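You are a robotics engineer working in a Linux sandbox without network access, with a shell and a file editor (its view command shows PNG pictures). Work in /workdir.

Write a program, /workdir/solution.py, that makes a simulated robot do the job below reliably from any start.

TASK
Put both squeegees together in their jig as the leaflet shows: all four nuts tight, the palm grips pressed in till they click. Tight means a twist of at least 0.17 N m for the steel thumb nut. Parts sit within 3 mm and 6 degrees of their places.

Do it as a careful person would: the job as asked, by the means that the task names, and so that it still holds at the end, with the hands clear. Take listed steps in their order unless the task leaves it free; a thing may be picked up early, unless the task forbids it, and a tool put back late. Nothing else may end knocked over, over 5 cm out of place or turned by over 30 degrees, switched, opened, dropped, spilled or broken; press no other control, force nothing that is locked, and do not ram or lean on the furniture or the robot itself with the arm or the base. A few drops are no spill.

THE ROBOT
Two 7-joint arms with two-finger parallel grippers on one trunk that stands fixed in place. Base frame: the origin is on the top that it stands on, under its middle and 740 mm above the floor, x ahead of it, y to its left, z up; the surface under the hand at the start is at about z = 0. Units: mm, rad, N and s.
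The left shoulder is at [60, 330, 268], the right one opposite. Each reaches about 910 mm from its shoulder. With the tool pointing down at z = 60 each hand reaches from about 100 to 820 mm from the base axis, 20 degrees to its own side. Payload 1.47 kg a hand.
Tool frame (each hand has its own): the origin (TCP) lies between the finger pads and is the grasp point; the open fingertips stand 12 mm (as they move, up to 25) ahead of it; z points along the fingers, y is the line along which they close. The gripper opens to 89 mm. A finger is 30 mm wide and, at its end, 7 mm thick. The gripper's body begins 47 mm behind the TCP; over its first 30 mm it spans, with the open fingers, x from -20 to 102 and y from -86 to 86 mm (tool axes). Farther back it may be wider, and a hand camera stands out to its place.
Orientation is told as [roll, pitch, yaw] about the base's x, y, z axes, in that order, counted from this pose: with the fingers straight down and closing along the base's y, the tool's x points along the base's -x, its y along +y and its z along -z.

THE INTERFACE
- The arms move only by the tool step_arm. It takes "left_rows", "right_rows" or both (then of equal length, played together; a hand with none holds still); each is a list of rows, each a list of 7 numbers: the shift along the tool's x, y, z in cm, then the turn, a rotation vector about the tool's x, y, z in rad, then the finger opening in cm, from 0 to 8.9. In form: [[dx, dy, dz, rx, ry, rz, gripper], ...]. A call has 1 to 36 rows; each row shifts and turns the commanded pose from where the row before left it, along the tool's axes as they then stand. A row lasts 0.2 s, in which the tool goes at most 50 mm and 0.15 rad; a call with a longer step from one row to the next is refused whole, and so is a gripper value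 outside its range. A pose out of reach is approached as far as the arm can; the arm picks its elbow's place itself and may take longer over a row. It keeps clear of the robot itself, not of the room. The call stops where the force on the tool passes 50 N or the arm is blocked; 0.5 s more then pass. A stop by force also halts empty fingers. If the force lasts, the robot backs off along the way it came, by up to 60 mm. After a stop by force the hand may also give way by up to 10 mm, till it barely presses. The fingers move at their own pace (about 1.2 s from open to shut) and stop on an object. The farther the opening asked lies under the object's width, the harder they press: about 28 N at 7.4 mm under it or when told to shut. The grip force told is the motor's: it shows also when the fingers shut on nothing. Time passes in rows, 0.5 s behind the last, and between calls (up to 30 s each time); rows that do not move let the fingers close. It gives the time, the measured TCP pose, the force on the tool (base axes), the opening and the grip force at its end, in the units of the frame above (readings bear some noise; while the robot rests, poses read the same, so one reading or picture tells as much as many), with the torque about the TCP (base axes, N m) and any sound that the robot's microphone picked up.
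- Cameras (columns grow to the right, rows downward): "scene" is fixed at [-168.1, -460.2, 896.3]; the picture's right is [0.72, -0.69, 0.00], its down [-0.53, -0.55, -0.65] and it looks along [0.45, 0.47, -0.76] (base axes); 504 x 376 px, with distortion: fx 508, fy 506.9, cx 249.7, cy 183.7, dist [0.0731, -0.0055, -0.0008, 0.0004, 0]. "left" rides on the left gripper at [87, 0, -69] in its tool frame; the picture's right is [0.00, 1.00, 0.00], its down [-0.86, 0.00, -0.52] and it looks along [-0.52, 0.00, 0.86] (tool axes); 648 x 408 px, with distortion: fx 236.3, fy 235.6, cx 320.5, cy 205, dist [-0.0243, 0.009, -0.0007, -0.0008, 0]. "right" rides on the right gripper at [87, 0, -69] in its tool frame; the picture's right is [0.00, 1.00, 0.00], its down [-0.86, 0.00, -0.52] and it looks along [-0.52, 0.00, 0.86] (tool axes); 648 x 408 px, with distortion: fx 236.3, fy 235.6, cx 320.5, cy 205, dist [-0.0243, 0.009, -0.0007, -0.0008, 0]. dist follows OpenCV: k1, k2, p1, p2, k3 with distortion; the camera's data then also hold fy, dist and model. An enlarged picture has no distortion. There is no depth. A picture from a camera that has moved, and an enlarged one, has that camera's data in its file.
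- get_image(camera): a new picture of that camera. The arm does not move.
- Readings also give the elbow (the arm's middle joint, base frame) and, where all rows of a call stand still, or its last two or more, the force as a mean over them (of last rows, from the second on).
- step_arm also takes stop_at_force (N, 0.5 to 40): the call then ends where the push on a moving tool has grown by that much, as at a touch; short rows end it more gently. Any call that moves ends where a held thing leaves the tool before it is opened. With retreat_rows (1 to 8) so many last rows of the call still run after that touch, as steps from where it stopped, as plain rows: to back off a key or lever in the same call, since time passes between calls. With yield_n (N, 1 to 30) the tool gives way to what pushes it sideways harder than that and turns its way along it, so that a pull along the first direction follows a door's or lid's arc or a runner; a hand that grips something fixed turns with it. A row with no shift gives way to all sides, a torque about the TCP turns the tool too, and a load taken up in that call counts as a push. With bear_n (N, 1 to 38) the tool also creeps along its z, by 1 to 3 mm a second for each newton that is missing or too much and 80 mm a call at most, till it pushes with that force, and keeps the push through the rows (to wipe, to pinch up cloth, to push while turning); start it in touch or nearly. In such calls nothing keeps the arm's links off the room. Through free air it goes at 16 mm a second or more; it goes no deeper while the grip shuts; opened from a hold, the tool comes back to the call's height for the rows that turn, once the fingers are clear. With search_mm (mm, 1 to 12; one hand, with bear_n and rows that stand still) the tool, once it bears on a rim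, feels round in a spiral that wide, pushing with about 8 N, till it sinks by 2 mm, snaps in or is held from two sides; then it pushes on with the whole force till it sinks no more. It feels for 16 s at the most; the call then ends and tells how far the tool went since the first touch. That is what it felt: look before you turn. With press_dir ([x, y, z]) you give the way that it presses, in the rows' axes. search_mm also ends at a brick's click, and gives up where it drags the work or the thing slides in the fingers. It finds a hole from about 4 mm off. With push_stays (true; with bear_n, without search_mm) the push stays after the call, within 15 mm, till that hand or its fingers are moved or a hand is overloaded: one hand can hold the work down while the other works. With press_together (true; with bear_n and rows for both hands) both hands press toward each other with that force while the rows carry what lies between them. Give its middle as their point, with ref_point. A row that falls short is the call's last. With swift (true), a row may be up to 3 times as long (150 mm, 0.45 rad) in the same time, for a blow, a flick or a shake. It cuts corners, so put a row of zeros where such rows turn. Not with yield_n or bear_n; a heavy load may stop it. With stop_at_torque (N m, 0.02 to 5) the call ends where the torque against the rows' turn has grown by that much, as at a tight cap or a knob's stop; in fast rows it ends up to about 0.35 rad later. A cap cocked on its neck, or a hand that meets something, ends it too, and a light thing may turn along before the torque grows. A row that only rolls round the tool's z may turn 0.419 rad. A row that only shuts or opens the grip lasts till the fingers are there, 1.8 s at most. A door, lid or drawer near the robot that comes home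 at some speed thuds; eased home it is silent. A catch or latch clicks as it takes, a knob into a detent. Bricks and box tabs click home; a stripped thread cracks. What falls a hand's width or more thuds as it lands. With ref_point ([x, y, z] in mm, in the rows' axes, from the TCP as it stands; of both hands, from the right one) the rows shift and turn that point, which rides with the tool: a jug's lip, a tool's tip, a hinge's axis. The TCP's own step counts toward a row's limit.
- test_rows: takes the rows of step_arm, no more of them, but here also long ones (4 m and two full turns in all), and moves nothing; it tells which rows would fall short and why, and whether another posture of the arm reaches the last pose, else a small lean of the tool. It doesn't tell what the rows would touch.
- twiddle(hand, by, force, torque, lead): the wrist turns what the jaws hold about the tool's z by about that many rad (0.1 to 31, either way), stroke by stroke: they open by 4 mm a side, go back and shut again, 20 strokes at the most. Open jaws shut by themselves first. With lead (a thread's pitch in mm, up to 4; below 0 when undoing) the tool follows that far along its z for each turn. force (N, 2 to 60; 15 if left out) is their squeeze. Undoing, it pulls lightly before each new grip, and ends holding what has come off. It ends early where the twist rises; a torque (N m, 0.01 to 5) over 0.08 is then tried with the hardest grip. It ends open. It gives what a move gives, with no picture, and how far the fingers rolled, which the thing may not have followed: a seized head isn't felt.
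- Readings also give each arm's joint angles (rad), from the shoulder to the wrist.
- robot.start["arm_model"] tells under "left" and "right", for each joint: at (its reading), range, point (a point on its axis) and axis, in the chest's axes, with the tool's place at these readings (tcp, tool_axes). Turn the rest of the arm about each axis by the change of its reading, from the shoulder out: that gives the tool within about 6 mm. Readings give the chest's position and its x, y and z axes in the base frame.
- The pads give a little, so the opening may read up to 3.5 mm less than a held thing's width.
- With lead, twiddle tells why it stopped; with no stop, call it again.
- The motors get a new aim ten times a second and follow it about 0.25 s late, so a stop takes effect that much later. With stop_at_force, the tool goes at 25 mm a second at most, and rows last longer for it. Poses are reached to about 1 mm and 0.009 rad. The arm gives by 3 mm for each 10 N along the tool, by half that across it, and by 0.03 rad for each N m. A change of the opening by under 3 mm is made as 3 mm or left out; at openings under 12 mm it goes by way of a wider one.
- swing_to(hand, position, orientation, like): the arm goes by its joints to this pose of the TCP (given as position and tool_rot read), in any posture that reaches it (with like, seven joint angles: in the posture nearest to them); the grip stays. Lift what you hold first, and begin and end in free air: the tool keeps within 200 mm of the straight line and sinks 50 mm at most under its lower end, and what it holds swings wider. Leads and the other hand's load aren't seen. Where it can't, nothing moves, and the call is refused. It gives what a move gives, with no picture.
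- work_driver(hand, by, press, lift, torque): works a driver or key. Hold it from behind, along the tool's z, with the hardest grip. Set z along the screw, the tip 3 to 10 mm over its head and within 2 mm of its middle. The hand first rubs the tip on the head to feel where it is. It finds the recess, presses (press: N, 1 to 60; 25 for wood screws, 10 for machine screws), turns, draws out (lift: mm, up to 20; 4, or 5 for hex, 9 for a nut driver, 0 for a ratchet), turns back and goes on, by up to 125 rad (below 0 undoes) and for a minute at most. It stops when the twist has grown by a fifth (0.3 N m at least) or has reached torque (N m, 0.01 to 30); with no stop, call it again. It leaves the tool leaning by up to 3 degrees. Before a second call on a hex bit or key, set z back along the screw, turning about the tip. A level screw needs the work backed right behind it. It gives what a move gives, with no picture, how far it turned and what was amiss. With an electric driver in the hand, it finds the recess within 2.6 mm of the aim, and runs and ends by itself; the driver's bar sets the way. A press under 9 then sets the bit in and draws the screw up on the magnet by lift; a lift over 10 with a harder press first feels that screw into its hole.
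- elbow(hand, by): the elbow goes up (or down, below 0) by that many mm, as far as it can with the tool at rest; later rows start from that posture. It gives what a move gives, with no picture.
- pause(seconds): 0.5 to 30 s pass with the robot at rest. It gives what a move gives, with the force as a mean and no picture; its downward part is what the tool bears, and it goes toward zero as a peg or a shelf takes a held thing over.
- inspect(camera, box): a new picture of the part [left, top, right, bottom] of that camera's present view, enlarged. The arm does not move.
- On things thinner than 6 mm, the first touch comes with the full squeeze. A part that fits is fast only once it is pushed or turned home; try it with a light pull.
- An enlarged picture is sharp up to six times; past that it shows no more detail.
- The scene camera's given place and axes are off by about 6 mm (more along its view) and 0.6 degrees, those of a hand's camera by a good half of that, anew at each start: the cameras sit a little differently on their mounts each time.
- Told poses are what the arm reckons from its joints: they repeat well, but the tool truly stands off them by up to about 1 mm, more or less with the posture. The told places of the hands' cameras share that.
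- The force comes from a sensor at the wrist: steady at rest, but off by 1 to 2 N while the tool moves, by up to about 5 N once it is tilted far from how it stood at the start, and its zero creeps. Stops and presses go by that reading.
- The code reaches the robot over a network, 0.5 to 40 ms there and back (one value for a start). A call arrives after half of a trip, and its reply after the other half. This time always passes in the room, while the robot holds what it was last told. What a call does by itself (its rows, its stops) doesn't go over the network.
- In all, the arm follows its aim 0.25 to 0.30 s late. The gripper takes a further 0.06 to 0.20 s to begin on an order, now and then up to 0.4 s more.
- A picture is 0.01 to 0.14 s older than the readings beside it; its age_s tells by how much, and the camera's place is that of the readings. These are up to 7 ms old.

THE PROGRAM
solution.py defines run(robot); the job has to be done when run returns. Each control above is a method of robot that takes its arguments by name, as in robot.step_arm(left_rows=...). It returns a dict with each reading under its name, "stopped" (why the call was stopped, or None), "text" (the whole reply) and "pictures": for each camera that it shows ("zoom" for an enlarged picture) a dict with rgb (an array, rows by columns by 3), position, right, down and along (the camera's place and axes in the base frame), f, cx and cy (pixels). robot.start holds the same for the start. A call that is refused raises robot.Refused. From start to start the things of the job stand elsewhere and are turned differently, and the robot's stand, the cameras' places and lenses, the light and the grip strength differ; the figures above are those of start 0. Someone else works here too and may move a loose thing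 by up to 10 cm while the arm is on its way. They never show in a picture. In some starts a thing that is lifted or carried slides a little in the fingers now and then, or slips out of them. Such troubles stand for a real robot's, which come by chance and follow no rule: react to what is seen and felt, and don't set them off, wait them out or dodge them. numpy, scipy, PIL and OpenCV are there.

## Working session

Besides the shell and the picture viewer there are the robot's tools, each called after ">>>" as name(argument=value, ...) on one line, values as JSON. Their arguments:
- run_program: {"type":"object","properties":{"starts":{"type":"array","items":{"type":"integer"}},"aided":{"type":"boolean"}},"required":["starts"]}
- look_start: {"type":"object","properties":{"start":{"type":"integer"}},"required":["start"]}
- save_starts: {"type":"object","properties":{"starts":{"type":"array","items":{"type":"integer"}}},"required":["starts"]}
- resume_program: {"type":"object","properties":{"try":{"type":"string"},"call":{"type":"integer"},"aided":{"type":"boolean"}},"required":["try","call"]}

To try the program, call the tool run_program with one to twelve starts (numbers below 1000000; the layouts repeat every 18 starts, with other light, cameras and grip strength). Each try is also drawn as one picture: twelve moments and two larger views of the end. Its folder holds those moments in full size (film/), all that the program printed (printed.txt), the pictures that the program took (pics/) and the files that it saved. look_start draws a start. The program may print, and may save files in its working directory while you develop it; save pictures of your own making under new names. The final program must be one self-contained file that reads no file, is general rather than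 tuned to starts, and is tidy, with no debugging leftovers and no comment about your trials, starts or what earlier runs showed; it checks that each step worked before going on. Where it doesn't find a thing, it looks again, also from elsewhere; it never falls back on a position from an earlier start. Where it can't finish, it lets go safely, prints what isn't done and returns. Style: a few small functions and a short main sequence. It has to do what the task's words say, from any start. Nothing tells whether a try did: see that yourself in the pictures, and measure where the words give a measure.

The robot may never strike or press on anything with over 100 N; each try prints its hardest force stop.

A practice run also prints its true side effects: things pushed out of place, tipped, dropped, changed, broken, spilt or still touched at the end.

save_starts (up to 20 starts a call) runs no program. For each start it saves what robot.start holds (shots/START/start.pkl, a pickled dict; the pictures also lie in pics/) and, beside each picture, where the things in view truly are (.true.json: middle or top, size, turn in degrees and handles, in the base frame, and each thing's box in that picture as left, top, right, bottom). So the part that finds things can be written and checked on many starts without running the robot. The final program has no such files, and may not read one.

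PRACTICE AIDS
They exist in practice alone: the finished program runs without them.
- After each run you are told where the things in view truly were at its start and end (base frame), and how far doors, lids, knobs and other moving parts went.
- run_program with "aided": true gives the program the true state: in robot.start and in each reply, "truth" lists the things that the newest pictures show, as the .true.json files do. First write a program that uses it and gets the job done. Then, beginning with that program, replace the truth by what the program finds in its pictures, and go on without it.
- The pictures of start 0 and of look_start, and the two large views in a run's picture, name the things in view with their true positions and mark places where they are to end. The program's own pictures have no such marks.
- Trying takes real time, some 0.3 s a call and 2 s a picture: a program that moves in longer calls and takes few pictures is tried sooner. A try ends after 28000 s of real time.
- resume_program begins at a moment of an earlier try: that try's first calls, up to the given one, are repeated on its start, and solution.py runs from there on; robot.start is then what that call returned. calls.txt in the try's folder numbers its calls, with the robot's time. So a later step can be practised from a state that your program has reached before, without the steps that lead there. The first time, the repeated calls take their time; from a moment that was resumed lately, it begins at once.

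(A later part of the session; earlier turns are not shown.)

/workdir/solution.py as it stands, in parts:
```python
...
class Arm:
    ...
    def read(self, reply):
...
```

```bash
cd /workdir && cat src/f_main.py
```

```text
# ---------------------------------------------------------------- moving parts

TIGHT = 0.26    # N m, with a margin over what is asked


class Seat:
    """Where a part belongs, in the frame of the thing that takes it. It first meets that thing at entry
    (mm above its place), and is surely caught by it below caught. finish makes it fast."""

    def __init__(self, kind, base, at, entry, caught, finish=None):
        self.kind, self.base, self.at = kind, base, at
        self.entry, self.caught, self.finish = entry, caught, finish
        self.part, self.done = None, False

    def frame(self):
        return self.base.frame @ pose(self.at)

    def has(self, thing, height, slant):
        """Whether the thing lies in this seat, no higher than height above its place and no more aslant."""
        off = min((pose_change(self.frame(), frame) for frame in equals(self.kind, thing.frame)),
                  key=lambda change: abs(change[5]))
        askew = self.kind is not NUT and abs(off[5]) > 0.07
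        return np.linalg.norm(off[:2]) < 2.7 and -3 < off[2] < height and slant_of(thing.frame) < slant and not askew


def approach(cell, thing, move):
    """Brings the open fingers over the thing and takes a last look at where it lies. Returns the grasp."""
    arm, kind = move.arm, thing.kind
    cell.go(arm, shifted(move.pick.tool, UP * 45))
    arm.grip(kind.hold[2] + FINGER_ROOM)
    view = arm.view(thing.corners(12))
    frame, score = fit(kind.shape, move.pick.frame, [view], 4, lying_play(0.3, 0.002), cell.solids())
    if score < kind.clear - 0.05:
        raise Trouble(f"the {kind.name} is no longer where it was")
    thing.frame = pose(frame[:3, 3], move.pick.frame[:3, :3]) if kind is NUT and abs(frame[2, 2]) > 0.85 else frame
    return thing.frame @ move.hold.tool


def pick(cell, arm, thing, grasp):
    """Takes hold of the thing and lifts it."""
    kind = thing.kind
    cell.bad_grasps.append(grasp)
    arm.home_in(shifted(grasp, UP * 40))
    if arm.lower_to(grasp[2, 3], step=3):
        if arm.tool[2, 3] > grasp[2, 3] + 3:
            raise Trouble(f"something is in the way of the fingers at the {kind.name}")
        arm.move(shifted(arm.aim, UP * 1.2))
    arm.grip(0)
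    if not arm.holds(kind):
        arm.grip(min(89, max(arm.width, kind.hold[2]) + FINGER_ROOM))
        raise Trouble(f"the fingers missed the {kind.name}")
    cell.bad_grasps.pop()
    arm.load = Thing(kind, inv(arm.tool) @ thing.frame)
    arm.rise()


def set_down(cell, arm, thing, frame):
    """Puts the load down gently at this pose."""
    put = frame @ inv(arm.load.frame)
    cell.go(arm, shifted(put, UP * 25))
    arm.lower_to(put[2, 3] - 20)
    arm.let_go(thing)
    arm.rise()


def sight_seat(cell, arm, seat, turn):
    """Looks past the load at its seat, from beside it, and corrects where both are thought to be."""
    base, views = seat.base, []
    over = raised(seat.frame() @ turn @ inv(arm.load.frame))
    for side in (-55, 55, -25, 25, 0):
        if len(views) < 2 and cell.visit(arm, raised(over @ pose([-25, side, 0]))):
            views.append(arm.view(np.vstack([base.corners(5), carry(arm.tool, arm.load.corners(8))])))
    others = [thing.solid() for thing in cell.assembly if thing is not base]
    frame, score = fit(base.kind.shape, base.frame, views, 4, lying_play(0.5, 0.001), others) if views else (None, 0)
    if score < base.kind.clear - 0.05:
        raise Trouble(f"the {base.kind.name} is not where it was")
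    base.frame = frame


def insert(cell, arm, thing, seat, goal):
    """Lowers the load into its seat till that has caught it, and lets go."""
    turn, load = inv(seat.frame()) @ goal, arm.load
    for twist in (0, 0.008, -0.008):
        put = lambda: seat.frame() @ turn @ flat([0, 0, 0], twist) @ inv(load.frame)
        sight_seat(cell, arm, seat, turn)
        cell.go(arm, shifted(put(), UP * (seat.entry + 20)))
        arm.view(carry(arm.tool, load.corners(8)))
        arm.home_in(shifted(put(), UP * (seat.entry + 8)))
        arm.lower_to(put()[2, 3] - 3)
        if arm.tool[2, 3] > put()[2, 3] + seat.caught - 1:
            arm.press(10, 1, search_mm=4)
        if arm.tool[2, 3] < put()[2, 3] + seat.caught:
            arm.move(shifted(arm.aim, UP * 0.5))
            return arm.let_go(thing)
        arm.rise()
    raise Trouble(f"the {seat.kind.name} does not go into its place")


def push(cell, arm, seat, point, force):
    """Bears on a point of the part's top with shut fingers. Tells whether the part is down in its seat then."""
    arm.rise()
    arm.grip(0)
    tool = tool_pose(carry(seat.frame(), [*point, seat.kind.size[2] + tip_reach(0)]), arm.yaw())
    cell.go(arm, shifted(tool, UP * (seat.entry + 12)))
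    if arm.lower_to(tool[2, 3] - 3):
        arm.press(force, 2)
    height = arm.tool[2, 3] - tool[2, 3]
    arm.rise()
    return abs(height) < 2.5


def push_down(cell, arm, seat):
    """Pushes a rubber or a strip down its studs."""
    return any(push(cell, arm, seat, (x, STUD_Y - seat.at[1]), 10) for x in (0, -18, 18))


def press_till_click(cell, arm, seat):
    """Presses a palm grip in, till there has been a click for it as well as for those before it."""
    fitted = sum(part.kind is PALM_GRIP for part in cell.assembly)
    return any(push(cell, arm, seat, (x, 0), 38) and sum(arm.clicks for arm in cell.arms) > fitted for x in (0, -12, 12))


def tighten(cell, arm, seat):
    """Screws the nut down, with the hand upright over the stud, till the twist has twice risen to TIGHT."""
    arm.home_in(pads_at(seat.part.frame[:3, 3] + UP * NUT.hold[1], NUT.hold[2], arm.yaw(), 0))
    stops = 0
    for _ in range(9):
        stopped = arm.twist(3 if stops else 31, TIGHT)
        stops = stops + 1 if "rose to the torque" in stopped else 0
        if stops == 2 or "hold nothing" in stopped:
            break
    return stops == 2


def seen_in_place(cell, seat):
    """Whether the pictures show the seat's part in its place. If so, its pose is taken from them."""
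    kind, place = seat.kind, seat.frame()
    views = cell.look(Thing(kind, place), 12)
    frame, score = fit(kind.shape, place, views, 4, lying_play(3, 0.03), cell.solids()) if views else (place, 0)
    seen = Thing(kind, levelled(kind, frame), score)
    if score < 0.5 or not seat.has(seen, 2.7, 0.04):
        return False
    seat.part = seen
    return True


def hover(cell, thing):
    """Brings open fingers over a part that lies in its seat already."""
    tools = [tool_pose(thing.middle() + UP * 55, lean_and_yaw(thing.frame)[1] + turn) for turn in (0, np.pi)]
    for arm, tool in sorted(itertools.product(cell.arms, tools), key=lambda way: way[0].effort(way[1])):
        if cell.visit(arm, tool):
            return arm.grip(thing.kind.hold[2] + FINGER_ROOM)
    raise Trouble(f"no arm reaches the {thing.kind.name}")


def fetch(cell, thing, seats):
    """Moves the thing into one of the seats, or sets it aside for a better grasp. Returns the seat, if any."""
    move = plan(cell, thing, seats)
    arm, grasp = move.arm, approach(cell, thing, move)
    pick(cell, arm, thing, grasp)
    put = next((put for put in move.puts if cell.way(arm, put.tool)), None)
    if put is None:
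        cell.bad_grasps.append(grasp)
        raise Trouble(f"the {arm.side} arm finds no way with the {thing.kind.name}")
    if put.seat:
        insert(cell, arm, thing, put.seat, put.frame)
    else:
        set_down(cell, arm, thing, put.frame)
    return put.seat


def bring(cell, thing, seats):
    """Takes the thing a step further: into a seat, where it is made fast, or to a handier place."""
    seat = next((seat for seat in seats if seat.finish and seat.has(thing, seat.caught + 0.5, 0.1)), None)
    if seat:
        hover(cell, thing)
    seat = seat or fetch(cell, thing, seats)
    if seat:
        arm, seat.part = cell.busy, thing
        fast = seat.finish is None or seat.finish(cell, arm, seat)
        arm.rise()
        seat.done = fast and seen_in_place(cell, seat)
        if not seat.done:
            raise Trouble(f"the {seat.kind.name} is not fast in its place")
        cell.assembly.append(seat.part)


def recover(cell, thing):
    """After a mishap: puts the thing back if it is still held, or else notes where it left the hand."""
    arm, kind = cell.busy, thing.kind
    held = arm.load and arm.holds(kind)
    if held:
        try:
            arm.rise()
            set_down(cell, arm, thing, thing.frame)
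        except Trouble as trouble:
            print(f"{trouble}: leaving it here")
    if arm.load:
        if arm.holds(kind):
            arm.lower_to(0, step=3)
        arm.let_go(thing)
        thing.frame = at_height(levelled(kind, thing.frame), 10)
    arm.rise()
    if held:
        cell.follow_jig()


def fill(cell, *seats):
    """Puts a part into each of these seats, which are all of one kind."""
    kind = seats[0].kind
    for _ in range(5 + 4 * len(seats)):
        thing, count = cell.find(kind), len(cell.assembly)
        try:
            bring(cell, thing, [seat for seat in seats if not seat.done])
        except Trouble as trouble:
            print(f"{trouble}: trying again")
            recover(cell, thing)
        if all(seat.done for seat in seats):
            return
        if len(cell.assembly) == count:
            cell.guesses.append(Thing(kind, thing.frame, max(thing.score, 0.99)))
    raise Trouble(f"the {kind.name} could not be fitted")


# ---------------------------------------------------------------- the job

def assemble(cell):
    cell.get_ready()
    jig = cell.find(JIG)
    cell.assembly.append(jig)
    pockets = {size: Seat(HOLDERS[size], jig, (0, POCKET_Y[size], JIG_TOP), 5, 3.5) for size in ("long", "short")}
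    for pocket in pockets.values():
        fill(cell, pocket)
    holders = {size: pocket.part for size, pocket in pockets.items()}
    for size, holder in holders.items():
        fill(cell, Seat(RUBBERS[size], holder, (0, STUD_Y - 9, LIP), 27, 22, push_down))
    for size, holder in holders.items():
        fill(cell, Seat(STRIPS[size], holder, (0, STUD_Y, LIP + 9), 18, 13, push_down))
    fill(cell, *[Seat(NUT, holder, (x, STUD_Y, LIP + 17), 10, 8.7, tighten)
                 for size, holder in holders.items() for x in stud_xs(LENGTHS[size])])
    for arm in cell.arms:
        arm.clicks = 0
    fill(cell, *[Seat(PALM_GRIP, holder, (0, SOCKET_Y, BLOCK), 4, 3.3, press_till_click) for holder in holders.values()])


def not_done(cell):
    """The parts that are not in their places yet."""
    wanted = [*HOLDERS.values(), *RUBBERS.values(), *STRIPS.values(), *[NUT] * 4, *[PALM_GRIP] * 2]
    for part in cell.assembly[1:]:
        wanted.remove(part.kind)
    return ", ".join(kind.name for kind in wanted)


def run(robot):
    cell = Cell(robot)
    try:
        assemble(cell)
        print("Both squeegees are put together.")
    except Trouble as trouble:
        print(f"Stopped, since {trouble}. Not fitted: {not_done(cell)}.")
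    try:
        cell.use(None)
    except Trouble as trouble:
        print(f"Not back at rest, since {trouble}.")
```

```bash
cd /workdir && (python -m pyflakes solution.py 2>&1 | head; python - <<'E'
import ast,builtins,symtable
src=open('solution.py').read()
top=symtable.symtable(src,'s','exec')
names={s.get_name() for s in top.get_symbols() if s.is_assigned() or s.is_imported() or s.is_namespace()}|set(dir(builtins))
def walk(t):
    for s in t.get_symbols():
        if s.is_global() and s.is_referenced() and s.get_name() not in names: print('undefined',t.get_name(),s.get_name())
    for c in t.get_children(): walk(c)
walk(top); print('ok')
E
); ls runs | tail -20; df -h /workdir | tail -1; tail -5 solution.py
```

```text
python3.13: No module named pyflakes
ok
006_start0
006_start2
007_start12
007_start13
007_start15
007_start17
007_start2
007_start8
008_start14
009_start14
010_start14
011_start14
012_start14
013_start14
014_start12
015_start12
015_start14
015_start17
015_start2
016_start17
/dev/vda        252G  2.2G   79G   3% /
        folder=f'/workdir/runs/{RESUME[0]}'; STATE.update(pickle.load(open(f'{folder}/state{RESUME[1]:04d}.pkl','rb'))); spy.n=RESUME[1]
        spy.start={**pickle.load(open(f'{folder}/first.pkl','rb')),**{k:v for k,v in robot.start.items() if k not in('pictures','truth')}}
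    pickle.dump(dict(spy.start),open('first.pkl','wb'))
    try: old(spy)
    finally: log('END',dict(spy.counts),{k:round(v) for k,v in spy.real.items()},f'real {time.time()-t0:.0f}s cpu {time.process_time():.0f}')
```

>>> run_program(starts=[180,181,182,183,185,187,188,192,194,195,196,197])

```text
start 180: the program ran to its end; ended at 304 s after 215 calls; force stops 0; side effects: none; picture: runs/017_start180/film.png
truly, at the start (base frame, mm): squeegee jig middle [370.0, -20.0, 12.0], turned -90.0 degrees; long squeegee holder middle [513.0, 352.0, 25.0], turned 69.0 degrees; green squeegee rubber middle [389.0, -315.0, 20.0], turned -90.0 degrees; long clamp strip middle [314.0, 275.0, 19.0], turned -90.0 degrees; short squeegee holder middle [488.0, -315.0, 25.0], turned -90.0 degrees; orange squeegee rubber middle [389.0, 275.0, 20.0], turned -90.0 degrees; short clamp strip middle [314.0, -315.0, 19.0], turned -90.0 degrees; steel thumb nut middle [151.0, 229.0, 9.0], turned -22.0 degrees; steel thumb nut middle [233.0, 362.0, 17.0], turned -22.0 degrees; palm grip middle [234.0, 147.0, 16.0], turned 144.0 degrees; steel thumb nut middle [250.0, -360.0, 17.0], turned -90.0 degrees; steel thumb nut middle [243.0, -459.0, 17.0], turned 104.0 degrees; palm grip middle [250.0, -245.0, 16.0], turned -90.0 degrees; squeegees parts board middle [380.0, 275.0, 8.0], turned -90.0 degrees; leaflet middle [662.0, -47.0, 133.0], turned -90.0 degrees; squeegees parts board middle [380.0, -315.0, 8.0], turned -90.0 degrees
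truly, at the end (base frame, mm): squeegee jig middle [370.0, -20.0, 12.0], turned -90.0 degrees; long squeegee holder middle [440.0, -20.0, 35.0], turned -90.0 degrees; green squeegee rubber middle [389.0, -315.0, 20.0], turned -90.0 degrees; long clamp strip middle [314.0, 275.0, 19.0], turned -90.0 degrees; short squeegee holder middle [502.0, -245.0, 25.0], turned -90.0 degrees; orange squeegee rubber middle [389.0, 275.0, 20.0], turned -90.0 degrees; short clamp strip middle [314.0, -315.0, 19.0], turned -90.0 degrees; steel thumb nut middle [151.0, 229.0, 9.0], turned -22.0 degrees; steel thumb nut middle [233.0, 362.0, 17.0], turned -22.0 degrees; palm grip middle [234.0, 147.0, 16.0], turned 144.0 degrees; steel thumb nut middle [250.0, -360.0, 17.0], turned -90.0 degrees; steel thumb nut middle [243.0, -459.0, 17.0], turned 104.0 degrees; palm grip middle [250.0, -245.0, 16.0], turned -90.0 degrees
the short holder is no longer where it was: trying again
no arm can take the short holder to its place: trying again
no arm can take the short holder to its place: trying again
no arm can take the short holder to its place: trying again
no arm can take the short holder to its place: trying again
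no arm can take the short holder to its place: trying again
no arm can take the short holder to its place: trying again
no arm can take the short holder to its place: trying again
no arm can take the short holder to its place: trying again
Stopped, since the short holder could not be fitted. Not fitted: short holder, orange rubber, green rubber, short clamp strip, long clamp strip, thumb nut, thumb nut, thumb nut, thumb nut, palm grip, palm grip.

start 181: the program ran to its end; ended at 1605 s after 683 calls; force stops 0; side effects: none; picture: runs/017_start181/film.png
truly, at the start (base frame, mm): squeegee jig middle [370.0, 180.0, 12.0], turned -90.0 degrees; long squeegee holder middle [540.0, 504.0, 25.0], turned -143.0 degrees; green squeegee rubber middle [389.0, -115.0, 20.0], turned -90.0 degrees; long clamp strip middle [314.0, 475.0, 19.0], turned -90.0 degrees; short squeegee holder middle [514.0, -215.0, 25.0], turned -2.0 degrees; orange squeegee rubber middle [389.0, 475.0, 20.0], turned -90.0 degrees; short clamp strip middle [314.0, -115.0, 19.0], turned -90.0 degrees; steel thumb nut middle [252.0, 586.0, 17.0], turned -173.0 degrees; steel thumb nut middle [263.0, 441.0, 17.0], turned 53.0 degrees; palm grip middle [183.0, 630.0, 13.0], turned 166.0 degrees; steel thumb nut middle [250.0, -160.0, 17.0], turned -90.0 degrees; steel thumb nut middle [61.0, -202.0, 9.0], turned -43.0 degrees; palm grip middle [261.0, -83.0, 16.0], turned 66.0 degrees; squeegees parts board middle [380.0, 475.0, 8.0], turned -90.0 degrees; squeegees parts board middle [380.0, -115.0, 8.0], turned -90.0 degrees; leaflet middle [660.0, 181.0, 133.0], turned -91.0 degrees
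truly, at the end (base frame, mm): squeegee jig middle [370.0, 180.0, 12.0], turned -90.0 degrees; long squeegee holder middle [440.0, 180.0, 35.0], turned -90.0 degrees; green squeegee rubber middle [408.0, 180.0, 29.0], turned -90.0 degrees; long clamp strip middle [417.0, 179.0, 38.0], turned 90.0 degrees; short squeegee holder middle [318.0, 180.0, 35.0], turned -90.0 degrees; orange squeegee rubber middle [286.0, 180.0, 29.0], turned -90.0 degrees; short clamp strip middle [294.0, 179.0, 38.0], turned -90.0 degrees; steel thumb nut middle [416.0, 120.0, 51.0], turned 85.0 degrees; steel thumb nut middle [294.0, 222.0, 51.0], turned -16.0 degrees; palm grip middle [457.0, 180.0, 48.0], turned 90.0 degrees; steel thumb nut middle [294.0, 138.0, 51.0], turned -58.0 degrees; steel thumb nut middle [416.0, 240.0, 51.0], turned 78.0 degrees; palm grip middle [335.0, 180.0, 48.0], turned 90.0 degrees; squeegees parts board middle [380.0, 475.0, 8.0], turned -90.0 degrees
Both squeegees are put together.

start 182: the program ran to its end; ended at 1945 s after 1059 calls; force stops 0; side effects: none; picture: runs/017_start182/film.png
truly, at the start (base frame, mm): squeegee jig middle [370.0, -120.0, 12.0], turned -90.0 degrees; long squeegee holder middle [564.0, 241.0, 24.0], turned 121.0 degrees; green squeegee rubber middle [389.0, -415.0, 20.0], turned -90.0 degrees; long clamp strip middle [314.0, 175.0, 19.0], turned -90.0 degrees; short squeegee holder middle [514.0, -542.0, 25.0], turned 68.0 degrees; orange squeegee rubber middle [389.0, 175.0, 20.0], turned -90.0 degrees; short clamp strip middle [314.0, -415.0, 19.0], turned -90.0 degrees; steel thumb nut middle [197.0, 299.0, 11.0], turned 87.0 degrees; palm grip middle [242.0, 57.0, 16.0],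 turned 8.0 degrees; steel thumb nut middle [255.0, -426.0, 17.0], turned 169.0 degrees; steel thumb nut middle [266.0, -578.0, 11.0], turned 0.0 degrees; palm grip middle [250.0, -345.0, 16.0], turned -90.0 degrees; leaflet middle [655.0, -120.0, 133.0], turned -90.0 degrees; squeegees parts board middle [380.0, 175.0, 8.0], turned -90.0 degrees; squeegees parts board middle [380.0, -415.0, 8.0], turned -90.0 degrees
truly, at the end (base frame, mm): squeegee jig middle [370.0, -120.0, 12.0], turned -90.0 degrees; long squeegee holder middle [439.0, -120.0, 35.0], turned -90.0 degrees; green squeegee rubber middle [407.0, -119.0, 29.0], turned -90.0 degrees; long clamp strip middle [416.0, -120.0, 38.0], turned -90.0 degrees; short squeegee holder middle [318.0, -120.0, 35.0], turned -90.0 degrees; orange squeegee rubber middle [286.0, -121.0, 29.0], turned -90.0 degrees; short clamp strip middle [294.0, -120.0, 38.0], turned 90.0 degrees; steel thumb nut middle [416.0, -60.0, 51.0], turned -99.0 degrees; palm grip middle [242.0, 57.0, 16.0], turned 7.0 degrees; steel thumb nut middle [416.0, -180.0, 51.0], turned -167.0 degrees; steel thumb nut middle [457.0, -179.0, 51.0], turned 66.0 degrees; palm grip middle [250.0, -345.0, 16.0], turned -90.0 degrees; squeegees parts board middle [380.0, -415.0, 8.0], turned -90.0 degrees
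the thumb nut slipped out of the fingers: trying again
something is in the way of the fingers at the thumb nut: trying again
something is in the way of the fingers at the thumb nut: trying again
Stopped, since no thumb nut is to be seen. Not fitted: thumb nut, palm grip, palm grip.

start 183: the program ran to its end; ended at 544 s after 370 calls; force stops 0; side effects: none; picture: runs/017_start183/film.png
truly, at the start (base frame, mm): squeegee jig middle [370.0, -120.0, 12.0], turned -90.0 degrees; long squeegee holder middle [532.0, 241.0, 25.0], turned 24.0 degrees; green squeegee rubber middle [389.0, -415.0, 20.0], turned -90.0 degrees; long clamp strip middle [306.0, 170.0, 19.0], turned -91.0 degrees; short squeegee holder middle [541.0, -498.0, 25.0], turned -91.0 degrees; orange squeegee rubber middle [381.0, 169.0, 20.0], turned -91.0 degrees; short clamp strip middle [314.0, -415.0, 19.0], turned -90.0 degrees; steel thumb nut middle [214.0, 262.0, 17.0], turned 85.0 degrees; steel thumb nut middle [206.0, 169.0, 17.0], turned -64.0 degrees; palm grip middle [177.0, 92.0, 8.0], turned -85.0 degrees; steel thumb nut middle [272.0, -461.0, 17.0], turned 177.0 degrees; steel thumb nut middle [217.0, -517.0, 17.0], turned 28.0 degrees; palm grip middle [255.0, -365.0, 16.0], turned 81.0 degrees; leaflet middle [655.0, -120.0, 133.0], turned -90.0 degrees; squeegees parts board middle [380.0, -415.0, 8.0], turned -90.0 degrees; squeegees parts board middle [372.0, 170.0, 8.0], turned -91.0 degrees
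truly, at the end (base frame, mm): squeegee jig middle [370.0, -120.0, 12.0], turned -90.0 degrees; long squeegee holder middle [440.0, -120.0, 35.0], turned -90.0 degrees; green squeegee rubber middle [408.0, -120.0, 30.0], turned -90.0 degrees; long clamp strip middle [306.0, 170.0, 19.0], turned -91.0 degrees; short squeegee holder middle [317.0, -120.0, 35.0], turned -90.0 degrees; orange squeegee rubber middle [381.0, 169.0, 20.0], turned -91.0 degrees; short clamp strip middle [314.0, -415.0, 19.0], turned -90.0 degrees; steel thumb nut middle [214.0, 262.0, 17.0], turned 85.0 degrees; steel thumb nut middle [206.0, 169.0, 17.0], turned -64.0 degrees; palm grip middle [177.0, 92.0, 8.0], turned -85.0 degrees; steel thumb nut middle [272.0, -461.0, 17.0], turned 177.0 degrees; steel thumb nut middle [217.0, -517.0, 17.0], turned 27.0 degrees; palm grip middle [255.0, -365.0, 16.0], turned 81.0 degrees; squeegees parts board middle [380.0, -415.0, 8.0], turned -90.0 degrees
Stopped, since no orange rubber is to be seen. Not fitted: orange rubber, short clamp strip, long clamp strip, thumb nut, thumb nut, thumb nut, thumb nut, palm grip, palm grip.

start 185: the program ran to its end; ended at 1974 s after 928 calls; force stops 0; side effects: none; picture: runs/017_start185/film.png
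truly, at the start (base frame, mm): squeegee jig middle [370.0, -120.0, 12.0], turned -90.0 degrees; long squeegee holder middle [487.0, 175.0, 25.0], turned -90.0 degrees; green squeegee rubber middle [389.0, -415.0, 20.0], turned -90.0 degrees; long clamp strip middle [314.0, 175.0, 19.0], turned -90.0 degrees; short squeegee holder middle [501.0, -525.0, 25.0], turned 90.0 degrees; orange squeegee rubber middle [389.0, 175.0, 20.0], turned -90.0 degrees; short clamp strip middle [314.0, -415.0, 19.0], turned -90.0 degrees; steel thumb nut middle [126.0, 190.0, 9.0], turned 170.0 degrees; steel thumb nut middle [176.0, 205.0, 9.0], turned 155.0 degrees; palm grip middle [183.0, 88.0, 13.0], turned -11.0 degrees; steel thumb nut middle [250.0, -460.0, 17.0], turned -90.0 degrees; palm grip middle [261.0, -369.0, 16.0], turned -87.0 degrees; leaflet middle [655.0, -120.0, 133.0], turned -90.0 degrees; squeegees parts board middle [380.0, 175.0, 8.0], turned -90.0 degrees; squeegees parts board middle [380.0, -415.0, 8.0], turned -90.0 degrees
truly, at the end (base frame, mm): squeegee jig middle [370.0, -120.0, 12.0], turned -90.0 degrees; long squeegee holder middle [440.0, -120.0, 35.0], turned -90.0 degrees; green squeegee rubber middle [408.0, -120.0, 29.0], turned -90.0 degrees; long clamp strip middle [417.0, -119.0, 38.0], turned -90.0 degrees; short squeegee holder middle [318.0, -120.0, 35.0], turned -90.0 degrees; orange squeegee rubber middle [286.0, -120.0, 29.0], turned -90.0 degrees; short clamp strip middle [295.0, -120.0, 38.0], turned 90.0 degrees; steel thumb nut middle [294.0, -78.0, 51.0], turned 149.0 degrees; steel thumb nut middle [295.0, -162.0, 51.0], turned 98.0 degrees; palm grip middle [457.0, -120.0, 48.0], turned 90.0 degrees; steel thumb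 nut middle [417.0, -180.0, 51.0], turned -49.0 degrees; steel thumb nut middle [417.0, -60.0, 51.0], turned 117.0 degrees; palm grip middle [335.0, -120.0, 48.0], turned 90.0 degrees; squeegees parts board middle [380.0, -415.0, 8.0], turned -90.0 degrees
the long clamp strip is not fast in its place: trying again
the palm grip does not go into its place: trying again
the palm grip slipped out of the fingers: leaving it here
the palm grip is not fast in its place: trying again
the palm grip is no longer where it was: trying again
Stopped, since no palm grip is to be seen. Not fitted: palm grip.

start 187: the program ran to its end; ended at 1785 s after 942 calls; force stops 0; side effects: none; picture: runs/017_start187/film.png
truly, at the start (base frame, mm): squeegee jig middle [320.0, -70.0, 12.0], turned -90.0 degrees; long squeegee holder middle [495.0, 273.0, 25.0], turned -174.0 degrees; green squeegee rubber middle [339.0, -365.0, 20.0], turned -90.0 degrees; long clamp strip middle [264.0, 225.0, 19.0], turned -90.0 degrees; short squeegee holder middle [501.0, -415.0, 25.0], turned 124.0 degrees; orange squeegee rubber middle [339.0, 225.0, 20.0], turned -90.0 degrees; short clamp strip middle [264.0, -365.0, 19.0], turned -90.0 degrees; steel thumb nut middle [176.0, 290.0, 17.0], turned 2.0 degrees; steel thumb nut middle [165.0, 366.0, 17.0], turned -90.0 degrees; palm grip middle [150.0, 113.0, 14.0], turned 120.0 degrees; steel thumb nut middle [216.0, -388.0, 17.0], turned 49.0 degrees; palm grip middle [203.0, -311.0, 16.0], turned 101.0 degrees; leaflet middle [605.0, -70.0, 133.0], turned -90.0 degrees; squeegees parts board middle [330.0, 225.0, 8.0], turned -90.0 degrees
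truly, at the end (base frame, mm): squeegee jig middle [320.0, -70.0, 12.0], turned -90.0 degrees; long squeegee holder middle [390.0, -69.0, 35.0], turned -90.0 degrees; green squeegee rubber middle [358.0, -70.0, 29.0], turned -90.0 degrees; long clamp strip middle [366.0, -70.0, 38.0], turned -90.0 degrees; short squeegee holder middle [268.0, -70.0, 35.0], turned -90.0 degrees; orange squeegee rubber middle [236.0, -70.0, 29.0], turned -90.0 degrees; short clamp strip middle [245.0, -69.0, 38.0], turned 90.0 degrees; steel thumb nut middle [245.0, -112.0, 51.0], turned -72.0 degrees; steel thumb nut middle [367.0, -9.0, 51.0], turned 177.0 degrees; palm grip middle [285.0, -70.0, 48.0], turned 90.0 degrees; steel thumb nut middle [245.0, -28.0, 51.0], turned 93.0 degrees; steel thumb nut middle [367.0, -129.0, 51.0], turned -95.0 degrees; palm grip middle [407.0, -69.0, 48.0], turned 90.0 degrees; squeegees parts board middle [330.0, -365.0, 8.0], turned -90.0 degrees
the fingers missed the palm grip: trying again
Both squeegees are put together.

start 188: the program ran to its end; ended at 344 s after 207 calls; force stops 0; side effects: none; picture: runs/017_start188/film.png
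truly, at the start (base frame, mm): squeegee jig middle [258.0, -74.0, 12.0], turned 84.0 degrees; long squeegee holder middle [437.0, 225.0, 25.0], turned -90.0 degrees; green squeegee rubber middle [339.0, -365.0, 20.0], turned -90.0 degrees; long clamp strip middle [264.0, 225.0, 19.0], turned -90.0 degrees; short squeegee holder middle [438.0, -365.0, 25.0], turned -90.0 degrees; orange squeegee rubber middle [339.0, 225.0, 20.0], turned -90.0 degrees; short clamp strip middle [264.0, -365.0, 19.0], turned -90.0 degrees; steel thumb nut middle [138.0, 204.0, 11.0], turned 79.0 degrees; steel thumb nut middle [76.0, 220.0, 9.0], turned -170.0 degrees; palm grip middle [242.0, 369.0, 16.0], turned -178.0 degrees; steel thumb nut middle [210.0, -374.0, 17.0], turned 51.0 degrees; palm grip middle [200.0, -295.0, 16.0], turned -90.0 degrees; leaflet middle [605.0, -70.0, 133.0], turned -90.0 degrees; squeegees parts board middle [330.0, 225.0, 8.0], turned -90.0 degrees; squeegees parts board middle [330.0, -365.0, 8.0], turned -90.0 degrees
truly, at the end (base frame, mm): squeegee jig middle [258.0, -74.0, 12.0], turned 84.0 degrees; long squeegee holder middle [437.0, 225.0, 25.0], turned -90.0 degrees; green squeegee rubber middle [339.0, -365.0, 20.0], turned -90.0 degrees; long clamp strip middle [264.0, 225.0, 19.0], turned -90.0 degrees; short squeegee holder middle [438.0, -365.0, 25.0], turned -90.0 degrees; orange squeegee rubber middle [339.0, 225.0, 20.0], turned -90.0 degrees; short clamp strip middle [264.0, -365.0, 19.0], turned -90.0 degrees; steel thumb nut middle [138.0, 204.0, 11.0], turned 79.0 degrees; steel thumb nut middle [76.0, 220.0, 9.0], turned -170.0 degrees; palm grip middle [242.0, 369.0, 16.0], turned -178.0 degrees; steel thumb nut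 middle [210.0, -374.0, 17.0], turned 51.0 degrees; steel thumb nut middle [72.0, -431.0, 9.0], turned 53.0 degrees; palm grip middle [200.0, -295.0, 16.0], turned -90.0 degrees; squeegees parts board middle [330.0, -365.0, 8.0], turned -90.0 degrees
Stopped, since the jig, the leaflet or the rubbers are not to be seen. Not fitted: short holder, long holder, orange rubber, green rubber, short clamp strip, long clamp strip, thumb nut, thumb nut, thumb nut, thumb nut, palm grip, palm grip.

start 192: the program ran to its end; ended at 478 s after 318 calls; force stops 0; side effects: none; picture: runs/017_start192/film.png
truly, at the start (base frame, mm): squeegee jig middle [320.0, 330.0, 12.0], turned -90.0 degrees; long squeegee holder middle [514.0, 731.0, 24.0], turned 130.0 degrees; green squeegee rubber middle [339.0, 35.0, 20.0], turned -90.0 degrees; long clamp strip middle [264.0, 625.0, 19.0], turned -90.0 degrees; short squeegee holder middle [451.0, -49.0, 25.0], turned 116.0 degrees; orange squeegee rubber middle [339.0, 625.0, 20.0], turned -90.0 degrees; short clamp strip middle [264.0, 35.0, 19.0], turned -90.0 degrees; steel thumb nut middle [99.0, 689.0, 9.0], turned 23.0 degrees; steel thumb nut middle [24.0, 731.0, 9.0], turned 110.0 degrees; palm grip middle [72.0, 540.0, 8.0], turned 77.0 degrees; palm grip middle [202.0, 80.0, 16.0], turned -90.0 degrees; squeegees parts board middle [330.0, 35.0, 8.0], turned -90.0 degrees; leaflet middle [610.0, 323.0, 133.0], turned -89.0 degrees; squeegees parts board middle [330.0, 625.0, 8.0], turned -90.0 degrees
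truly, at the end (base frame, mm): squeegee jig middle [320.0, 330.0, 12.0], turned -90.0 degrees; long squeegee holder middle [390.0, 330.0, 35.0], turned -90.0 degrees; green squeegee rubber middle [357.0, 329.0, 30.0], turned -90.0 degrees; long clamp strip middle [264.0, 625.0, 19.0], turned -90.0 degrees; short squeegee holder middle [268.0, 330.0, 35.0], turned -90.0 degrees; orange squeegee rubber middle [339.0, 625.0, 20.0], turned -90.0 degrees; short clamp strip middle [264.0, 35.0, 19.0], turned -90.0 degrees; steel thumb nut middle [99.0, 689.0, 9.0], turned 23.0 degrees; steel thumb nut middle [24.0, 731.0, 9.0], turned 110.0 degrees; palm grip middle [72.0, 540.0, 8.0], turned 77.0 degrees; steel thumb nut middle [200.0, -10.0, 17.0], turned -90.0 degrees; steel thumb nut middle [113.0, -104.0, 9.0], turned 90.0 degrees; palm grip middle [202.0, 80.0, 16.0], turned -90.0 degrees; squeegees parts board middle [330.0, 625.0, 8.0], turned -90.0 degrees
Stopped, since no orange rubber is to be seen. Not fitted: orange rubber, short clamp strip, long clamp strip, thumb nut, thumb nut, thumb nut, thumb nut, palm grip, palm grip.

start 194: the program ran to its end; ended at 1801 s after 927 calls; force stops 0; side effects: none; picture: runs/017_start194/film.png
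truly, at the start (base frame, mm): squeegee jig middle [370.0, -20.0, 12.0], turned -90.0 degrees; long squeegee holder middle [502.0, 332.0, 25.0], turned 95.0 degrees; green squeegee rubber middle [389.0, -315.0, 20.0], turned -90.0 degrees; long clamp strip middle [314.0, 275.0, 19.0], turned -90.0 degrees; short squeegee holder middle [488.0, -315.0, 25.0], turned -90.0 degrees; orange squeegee rubber middle [389.0, 275.0, 20.0], turned -90.0 degrees; short clamp strip middle [314.0, -315.0, 19.0], turned -90.0 degrees; steel thumb nut middle [174.0, 315.0, 9.0], turned 129.0 degrees; steel thumb nut middle [186.0, 253.0, 9.0], turned -80.0 degrees; palm grip middle [130.0, 188.0, 8.0], turned -31.0 degrees; steel thumb nut middle [250.0, -360.0, 17.0], turned -90.0 degrees; steel thumb nut middle [163.0, -373.0, 9.0], turned 169.0 degrees; palm grip middle [250.0, -245.0, 16.0], turned -90.0 degrees; squeegees parts board middle [380.0, 275.0, 8.0], turned -90.0 degrees; leaflet middle [655.0, -20.0, 133.0], turned -90.0 degrees; squeegees parts board middle [380.0, -315.0, 8.0], turned -90.0 degrees
truly, at the end (base frame, mm): squeegee jig middle [370.0, -20.0, 12.0], turned -90.0 degrees; long squeegee holder middle [440.0, -20.0, 35.0], turned -90.0 degrees; green squeegee rubber middle [408.0, -20.0, 29.0], turned -90.0 degrees; long clamp strip middle [417.0, -20.0, 38.0], turned -90.0 degrees; short squeegee holder middle [318.0, -20.0, 35.0], turned -90.0 degrees; orange squeegee rubber middle [285.0, -20.0, 29.0], turned -90.0 degrees; short clamp strip middle [294.0, -21.0, 38.0], turned -90.0 degrees; steel thumb nut middle [417.0, 40.0, 51.0], turned 158.0 degrees; steel thumb nut middle [417.0, -80.0, 51.0], turned -135.0 degrees; palm grip middle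 [457.0, -20.0, 48.0], turned -90.0 degrees; steel thumb nut middle [295.0, -62.0, 51.0], turned -34.0 degrees; steel thumb nut middle [295.0, 22.0, 51.0], turned -135.0 degrees; palm grip middle [335.0, -20.0, 48.0], turned -90.0 degrees
the thumb nut is no longer where it was: trying again
something is in the way of the fingers at the thumb nut: trying again
Both squeegees are put together.

start 195: the program ran to its end; ended at 1608 s after 799 calls; force stops 0; side effects: none; picture: runs/017_start195/film.png
truly, at the start (base frame, mm): squeegee jig middle [320.0, -70.0, 12.0], turned -90.0 degrees; long squeegee holder middle [438.0, 225.0, 25.0], turned -90.0 degrees; green squeegee rubber middle [339.0, -365.0, 20.0], turned -90.0 degrees; long clamp strip middle [264.0, 225.0, 19.0], turned -90.0 degrees; short squeegee holder middle [448.0, -409.0, 25.0], turned -109.0 degrees; orange squeegee rubber middle [339.0, 225.0, 20.0], turned -90.0 degrees; short clamp strip middle [264.0, -365.0, 19.0], turned -90.0 degrees; steel thumb nut middle [163.0, 367.0, 17.0], turned 61.0 degrees; steel thumb nut middle [6.0, 224.0, 9.0], turned 9.0 degrees; palm grip middle [156.0, 106.0, 15.0], turned -105.0 degrees; steel thumb nut middle [200.0, -368.0, 17.0], turned -11.0 degrees; steel thumb nut middle [145.0, -454.0, 11.0], turned 89.0 degrees; squeegees parts board middle [330.0, -365.0, 8.0], turned -90.0 degrees; leaflet middle [608.0, -58.0, 133.0], turned -89.0 degrees; squeegees parts board middle [330.0, 225.0, 8.0], turned -90.0 degrees
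truly, at the end (base frame, mm): squeegee jig middle [320.0, -70.0, 12.0], turned -90.0 degrees; long squeegee holder middle [389.0, -70.0, 35.0], turned -90.0 degrees; green squeegee rubber middle [357.0, -70.0, 29.0], turned -90.0 degrees; long clamp strip middle [366.0, -70.0, 38.0], turned -90.0 degrees; short squeegee holder middle [268.0, -70.0, 35.0], turned -90.0 degrees; orange squeegee rubber middle [236.0, -69.0, 29.0], turned -89.0 degrees; short clamp strip middle [245.0, -69.0, 38.0], turned 90.0 degrees; steel thumb nut middle [244.0, -28.0, 51.0], turned -25.0 degrees; steel thumb nut middle [6.0, 224.0, 9.0], turned 9.0 degrees; palm grip middle [138.0, 109.0, 8.0], turned -85.0 degrees; steel thumb nut middle [366.0, -130.0, 51.0], turned -38.0 degrees; steel thumb nut middle [366.0, -10.0, 51.0], turned -114.0 degrees; palm grip middle [200.0, -295.0, 16.0], turned -90.0 degrees; squeegees parts board middle [330.0, -365.0, 8.0], turned -90.0 degrees
the short holder is no longer where it was: trying again
Stopped, since no thumb nut is to be seen. Not fitted: thumb nut, palm grip, palm grip.

start 196: the program ran to its end; ended at 1673 s after 733 calls; force stops 0; side effects: none; picture: runs/017_start196/film.png
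truly, at the start (base frame, mm): squeegee jig middle [370.0, 280.0, 12.0], turned -90.0 degrees; long squeegee holder middle [494.0, 627.0, 25.0], turned -103.0 degrees; green squeegee rubber middle [389.0, -15.0, 20.0], turned -90.0 degrees; long clamp strip middle [314.0, 575.0, 19.0], turned -90.0 degrees; short squeegee holder middle [488.0, -85.0, 25.0], turned -75.0 degrees; orange squeegee rubber middle [389.0, 575.0, 20.0], turned -90.0 degrees; short clamp strip middle [314.0, -15.0, 19.0], turned -90.0 degrees; steel thumb nut middle [83.0, 520.0, 9.0], turned -147.0 degrees; steel thumb nut middle [70.0, 671.0, 9.0], turned 6.0 degrees; palm grip middle [243.0, 461.0, 16.0], turned 113.0 degrees; steel thumb nut middle [250.0, -60.0, 17.0], turned -90.0 degrees; steel thumb nut middle [116.0, -191.0, 9.0], turned -13.0 degrees; palm grip middle [250.0, 55.0, 16.0], turned -90.0 degrees; squeegees parts board middle [380.0, -15.0, 8.0], turned -90.0 degrees; leaflet middle [655.0, 280.0, 133.0], turned -90.0 degrees
truly, at the end (base frame, mm): squeegee jig middle [370.0, 280.0, 12.0], turned -90.0 degrees; long squeegee holder middle [440.0, 280.0, 35.0], turned -90.0 degrees; green squeegee rubber middle [407.0, 280.0, 29.0], turned -91.0 degrees; long clamp strip middle [417.0, 280.0, 38.0], turned 90.0 degrees; short squeegee holder middle [318.0, 280.0, 35.0], turned -90.0 degrees; orange squeegee rubber middle [286.0, 281.0, 29.0], turned -90.0 degrees; short clamp strip middle [294.0, 280.0, 38.0], turned -90.0 degrees; steel thumb nut middle [294.0, 238.0, 51.0], turned 94.0 degrees; steel thumb nut middle [417.0, 340.0, 51.0], turned -86.0 degrees; palm grip middle [335.0, 280.0, 48.0], turned -90.0 degrees; steel thumb nut middle [295.0, 322.0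, 51.0], turned -51.0 degrees; steel thumb nut middle [416.0, 220.0, 51.0], turned -46.0 degrees; palm grip middle [457.0, 280.0, 48.0], turned -90.0 degrees; squeegees parts board middle [380.0, 575.0, 8.0], turned -90.0 degrees
the thumb nut slipped out of the fingers: trying again
Both squeegees are put together.

start 197: the program ran to its end; ended at 1811 s after 834 calls; force stops 0; side effects: none; picture: runs/017_start197/film.png
truly, at the start (base frame, mm): squeegee jig middle [290.0, -25.0, 12.0], turned 0.0 degrees; long squeegee holder middle [547.0, 307.0, 25.0], turned -125.0 degrees; green squeegee rubber middle [389.0, -315.0, 20.0], turned -90.0 degrees; long clamp strip middle [314.0, 275.0, 19.0], turned -90.0 degrees; short squeegee holder middle [489.0, -416.0, 25.0], turned -77.0 degrees; orange squeegee rubber middle [389.0, 275.0, 20.0], turned -90.0 degrees; short clamp strip middle [314.0, -315.0, 19.0], turned -90.0 degrees; steel thumb nut middle [255.0, 374.0, 17.0], turned 71.0 degrees; steel thumb nut middle [231.0, 270.0, 17.0], turned 106.0 degrees; palm grip middle [110.0, 171.0, 8.0], turned 34.0 degrees; steel thumb nut middle [250.0, -360.0, 17.0], turned -90.0 degrees; palm grip middle [250.0, -245.0, 16.0], turned -90.0 degrees; leaflet middle [655.0, -20.0, 133.0], turned -90.0 degrees; squeegees parts board middle [380.0, 275.0, 8.0], turned -90.0 degrees; squeegees parts board middle [380.0, -315.0, 8.0], turned -90.0 degrees
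truly, at the end (base frame, mm): squeegee jig middle [290.0, -25.0, 12.0], turned 0.0 degrees; long squeegee holder middle [289.0, 45.0, 35.0], turned 0.0 degrees; green squeegee rubber middle [290.0, 12.0, 29.0], turned 0.0 degrees; long clamp strip middle [290.0, 21.0, 38.0], turned 0.0 degrees; short squeegee holder middle [290.0, -77.0, 35.0], turned 0.0 degrees; orange squeegee rubber middle [290.0, -110.0, 29.0], turned 0.0 degrees; short clamp strip middle [290.0, -100.0, 38.0], turned -180.0 degrees; steel thumb nut middle [248.0, -101.0, 51.0], turned -23.0 degrees; steel thumb nut middle [231.0, 270.0, 17.0], turned 106.0 degrees; palm grip middle [110.0, 171.0, 8.0], turned 34.0 degrees; steel thumb nut middle [229.0, 21.0, 51.0], turned 86.0 degrees; steel thumb nut middle [349.0, 21.0, 51.0], turned 51.0 degrees; palm grip middle [250.0, -245.0, 16.0], turned -90.0 degrees
the fingers missed the thumb nut: trying again
the fingers missed the thumb nut: trying again
the fingers missed the thumb nut: trying again
the fingers missed the thumb nut: trying again
the fingers missed the thumb nut: trying again
the fingers missed the thumb nut: trying again
the fingers missed the thumb nut: trying again
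the fingers missed the thumb nut: trying again
the fingers missed the thumb nut: trying again
the thumb nut slipped out of the fingers: trying again
something is in the way of the fingers at the thumb nut: trying again
something is in the way of the fingers at the thumb nut: trying again
something is in the way of the fingers at the thumb nut: trying again
something is in the way of the fingers at the thumb nut: trying again
the fingers missed the thumb nut: trying again
Stopped, since the thumb nut could not be fitted. Not fitted: thumb nut, palm grip, palm grip.
```

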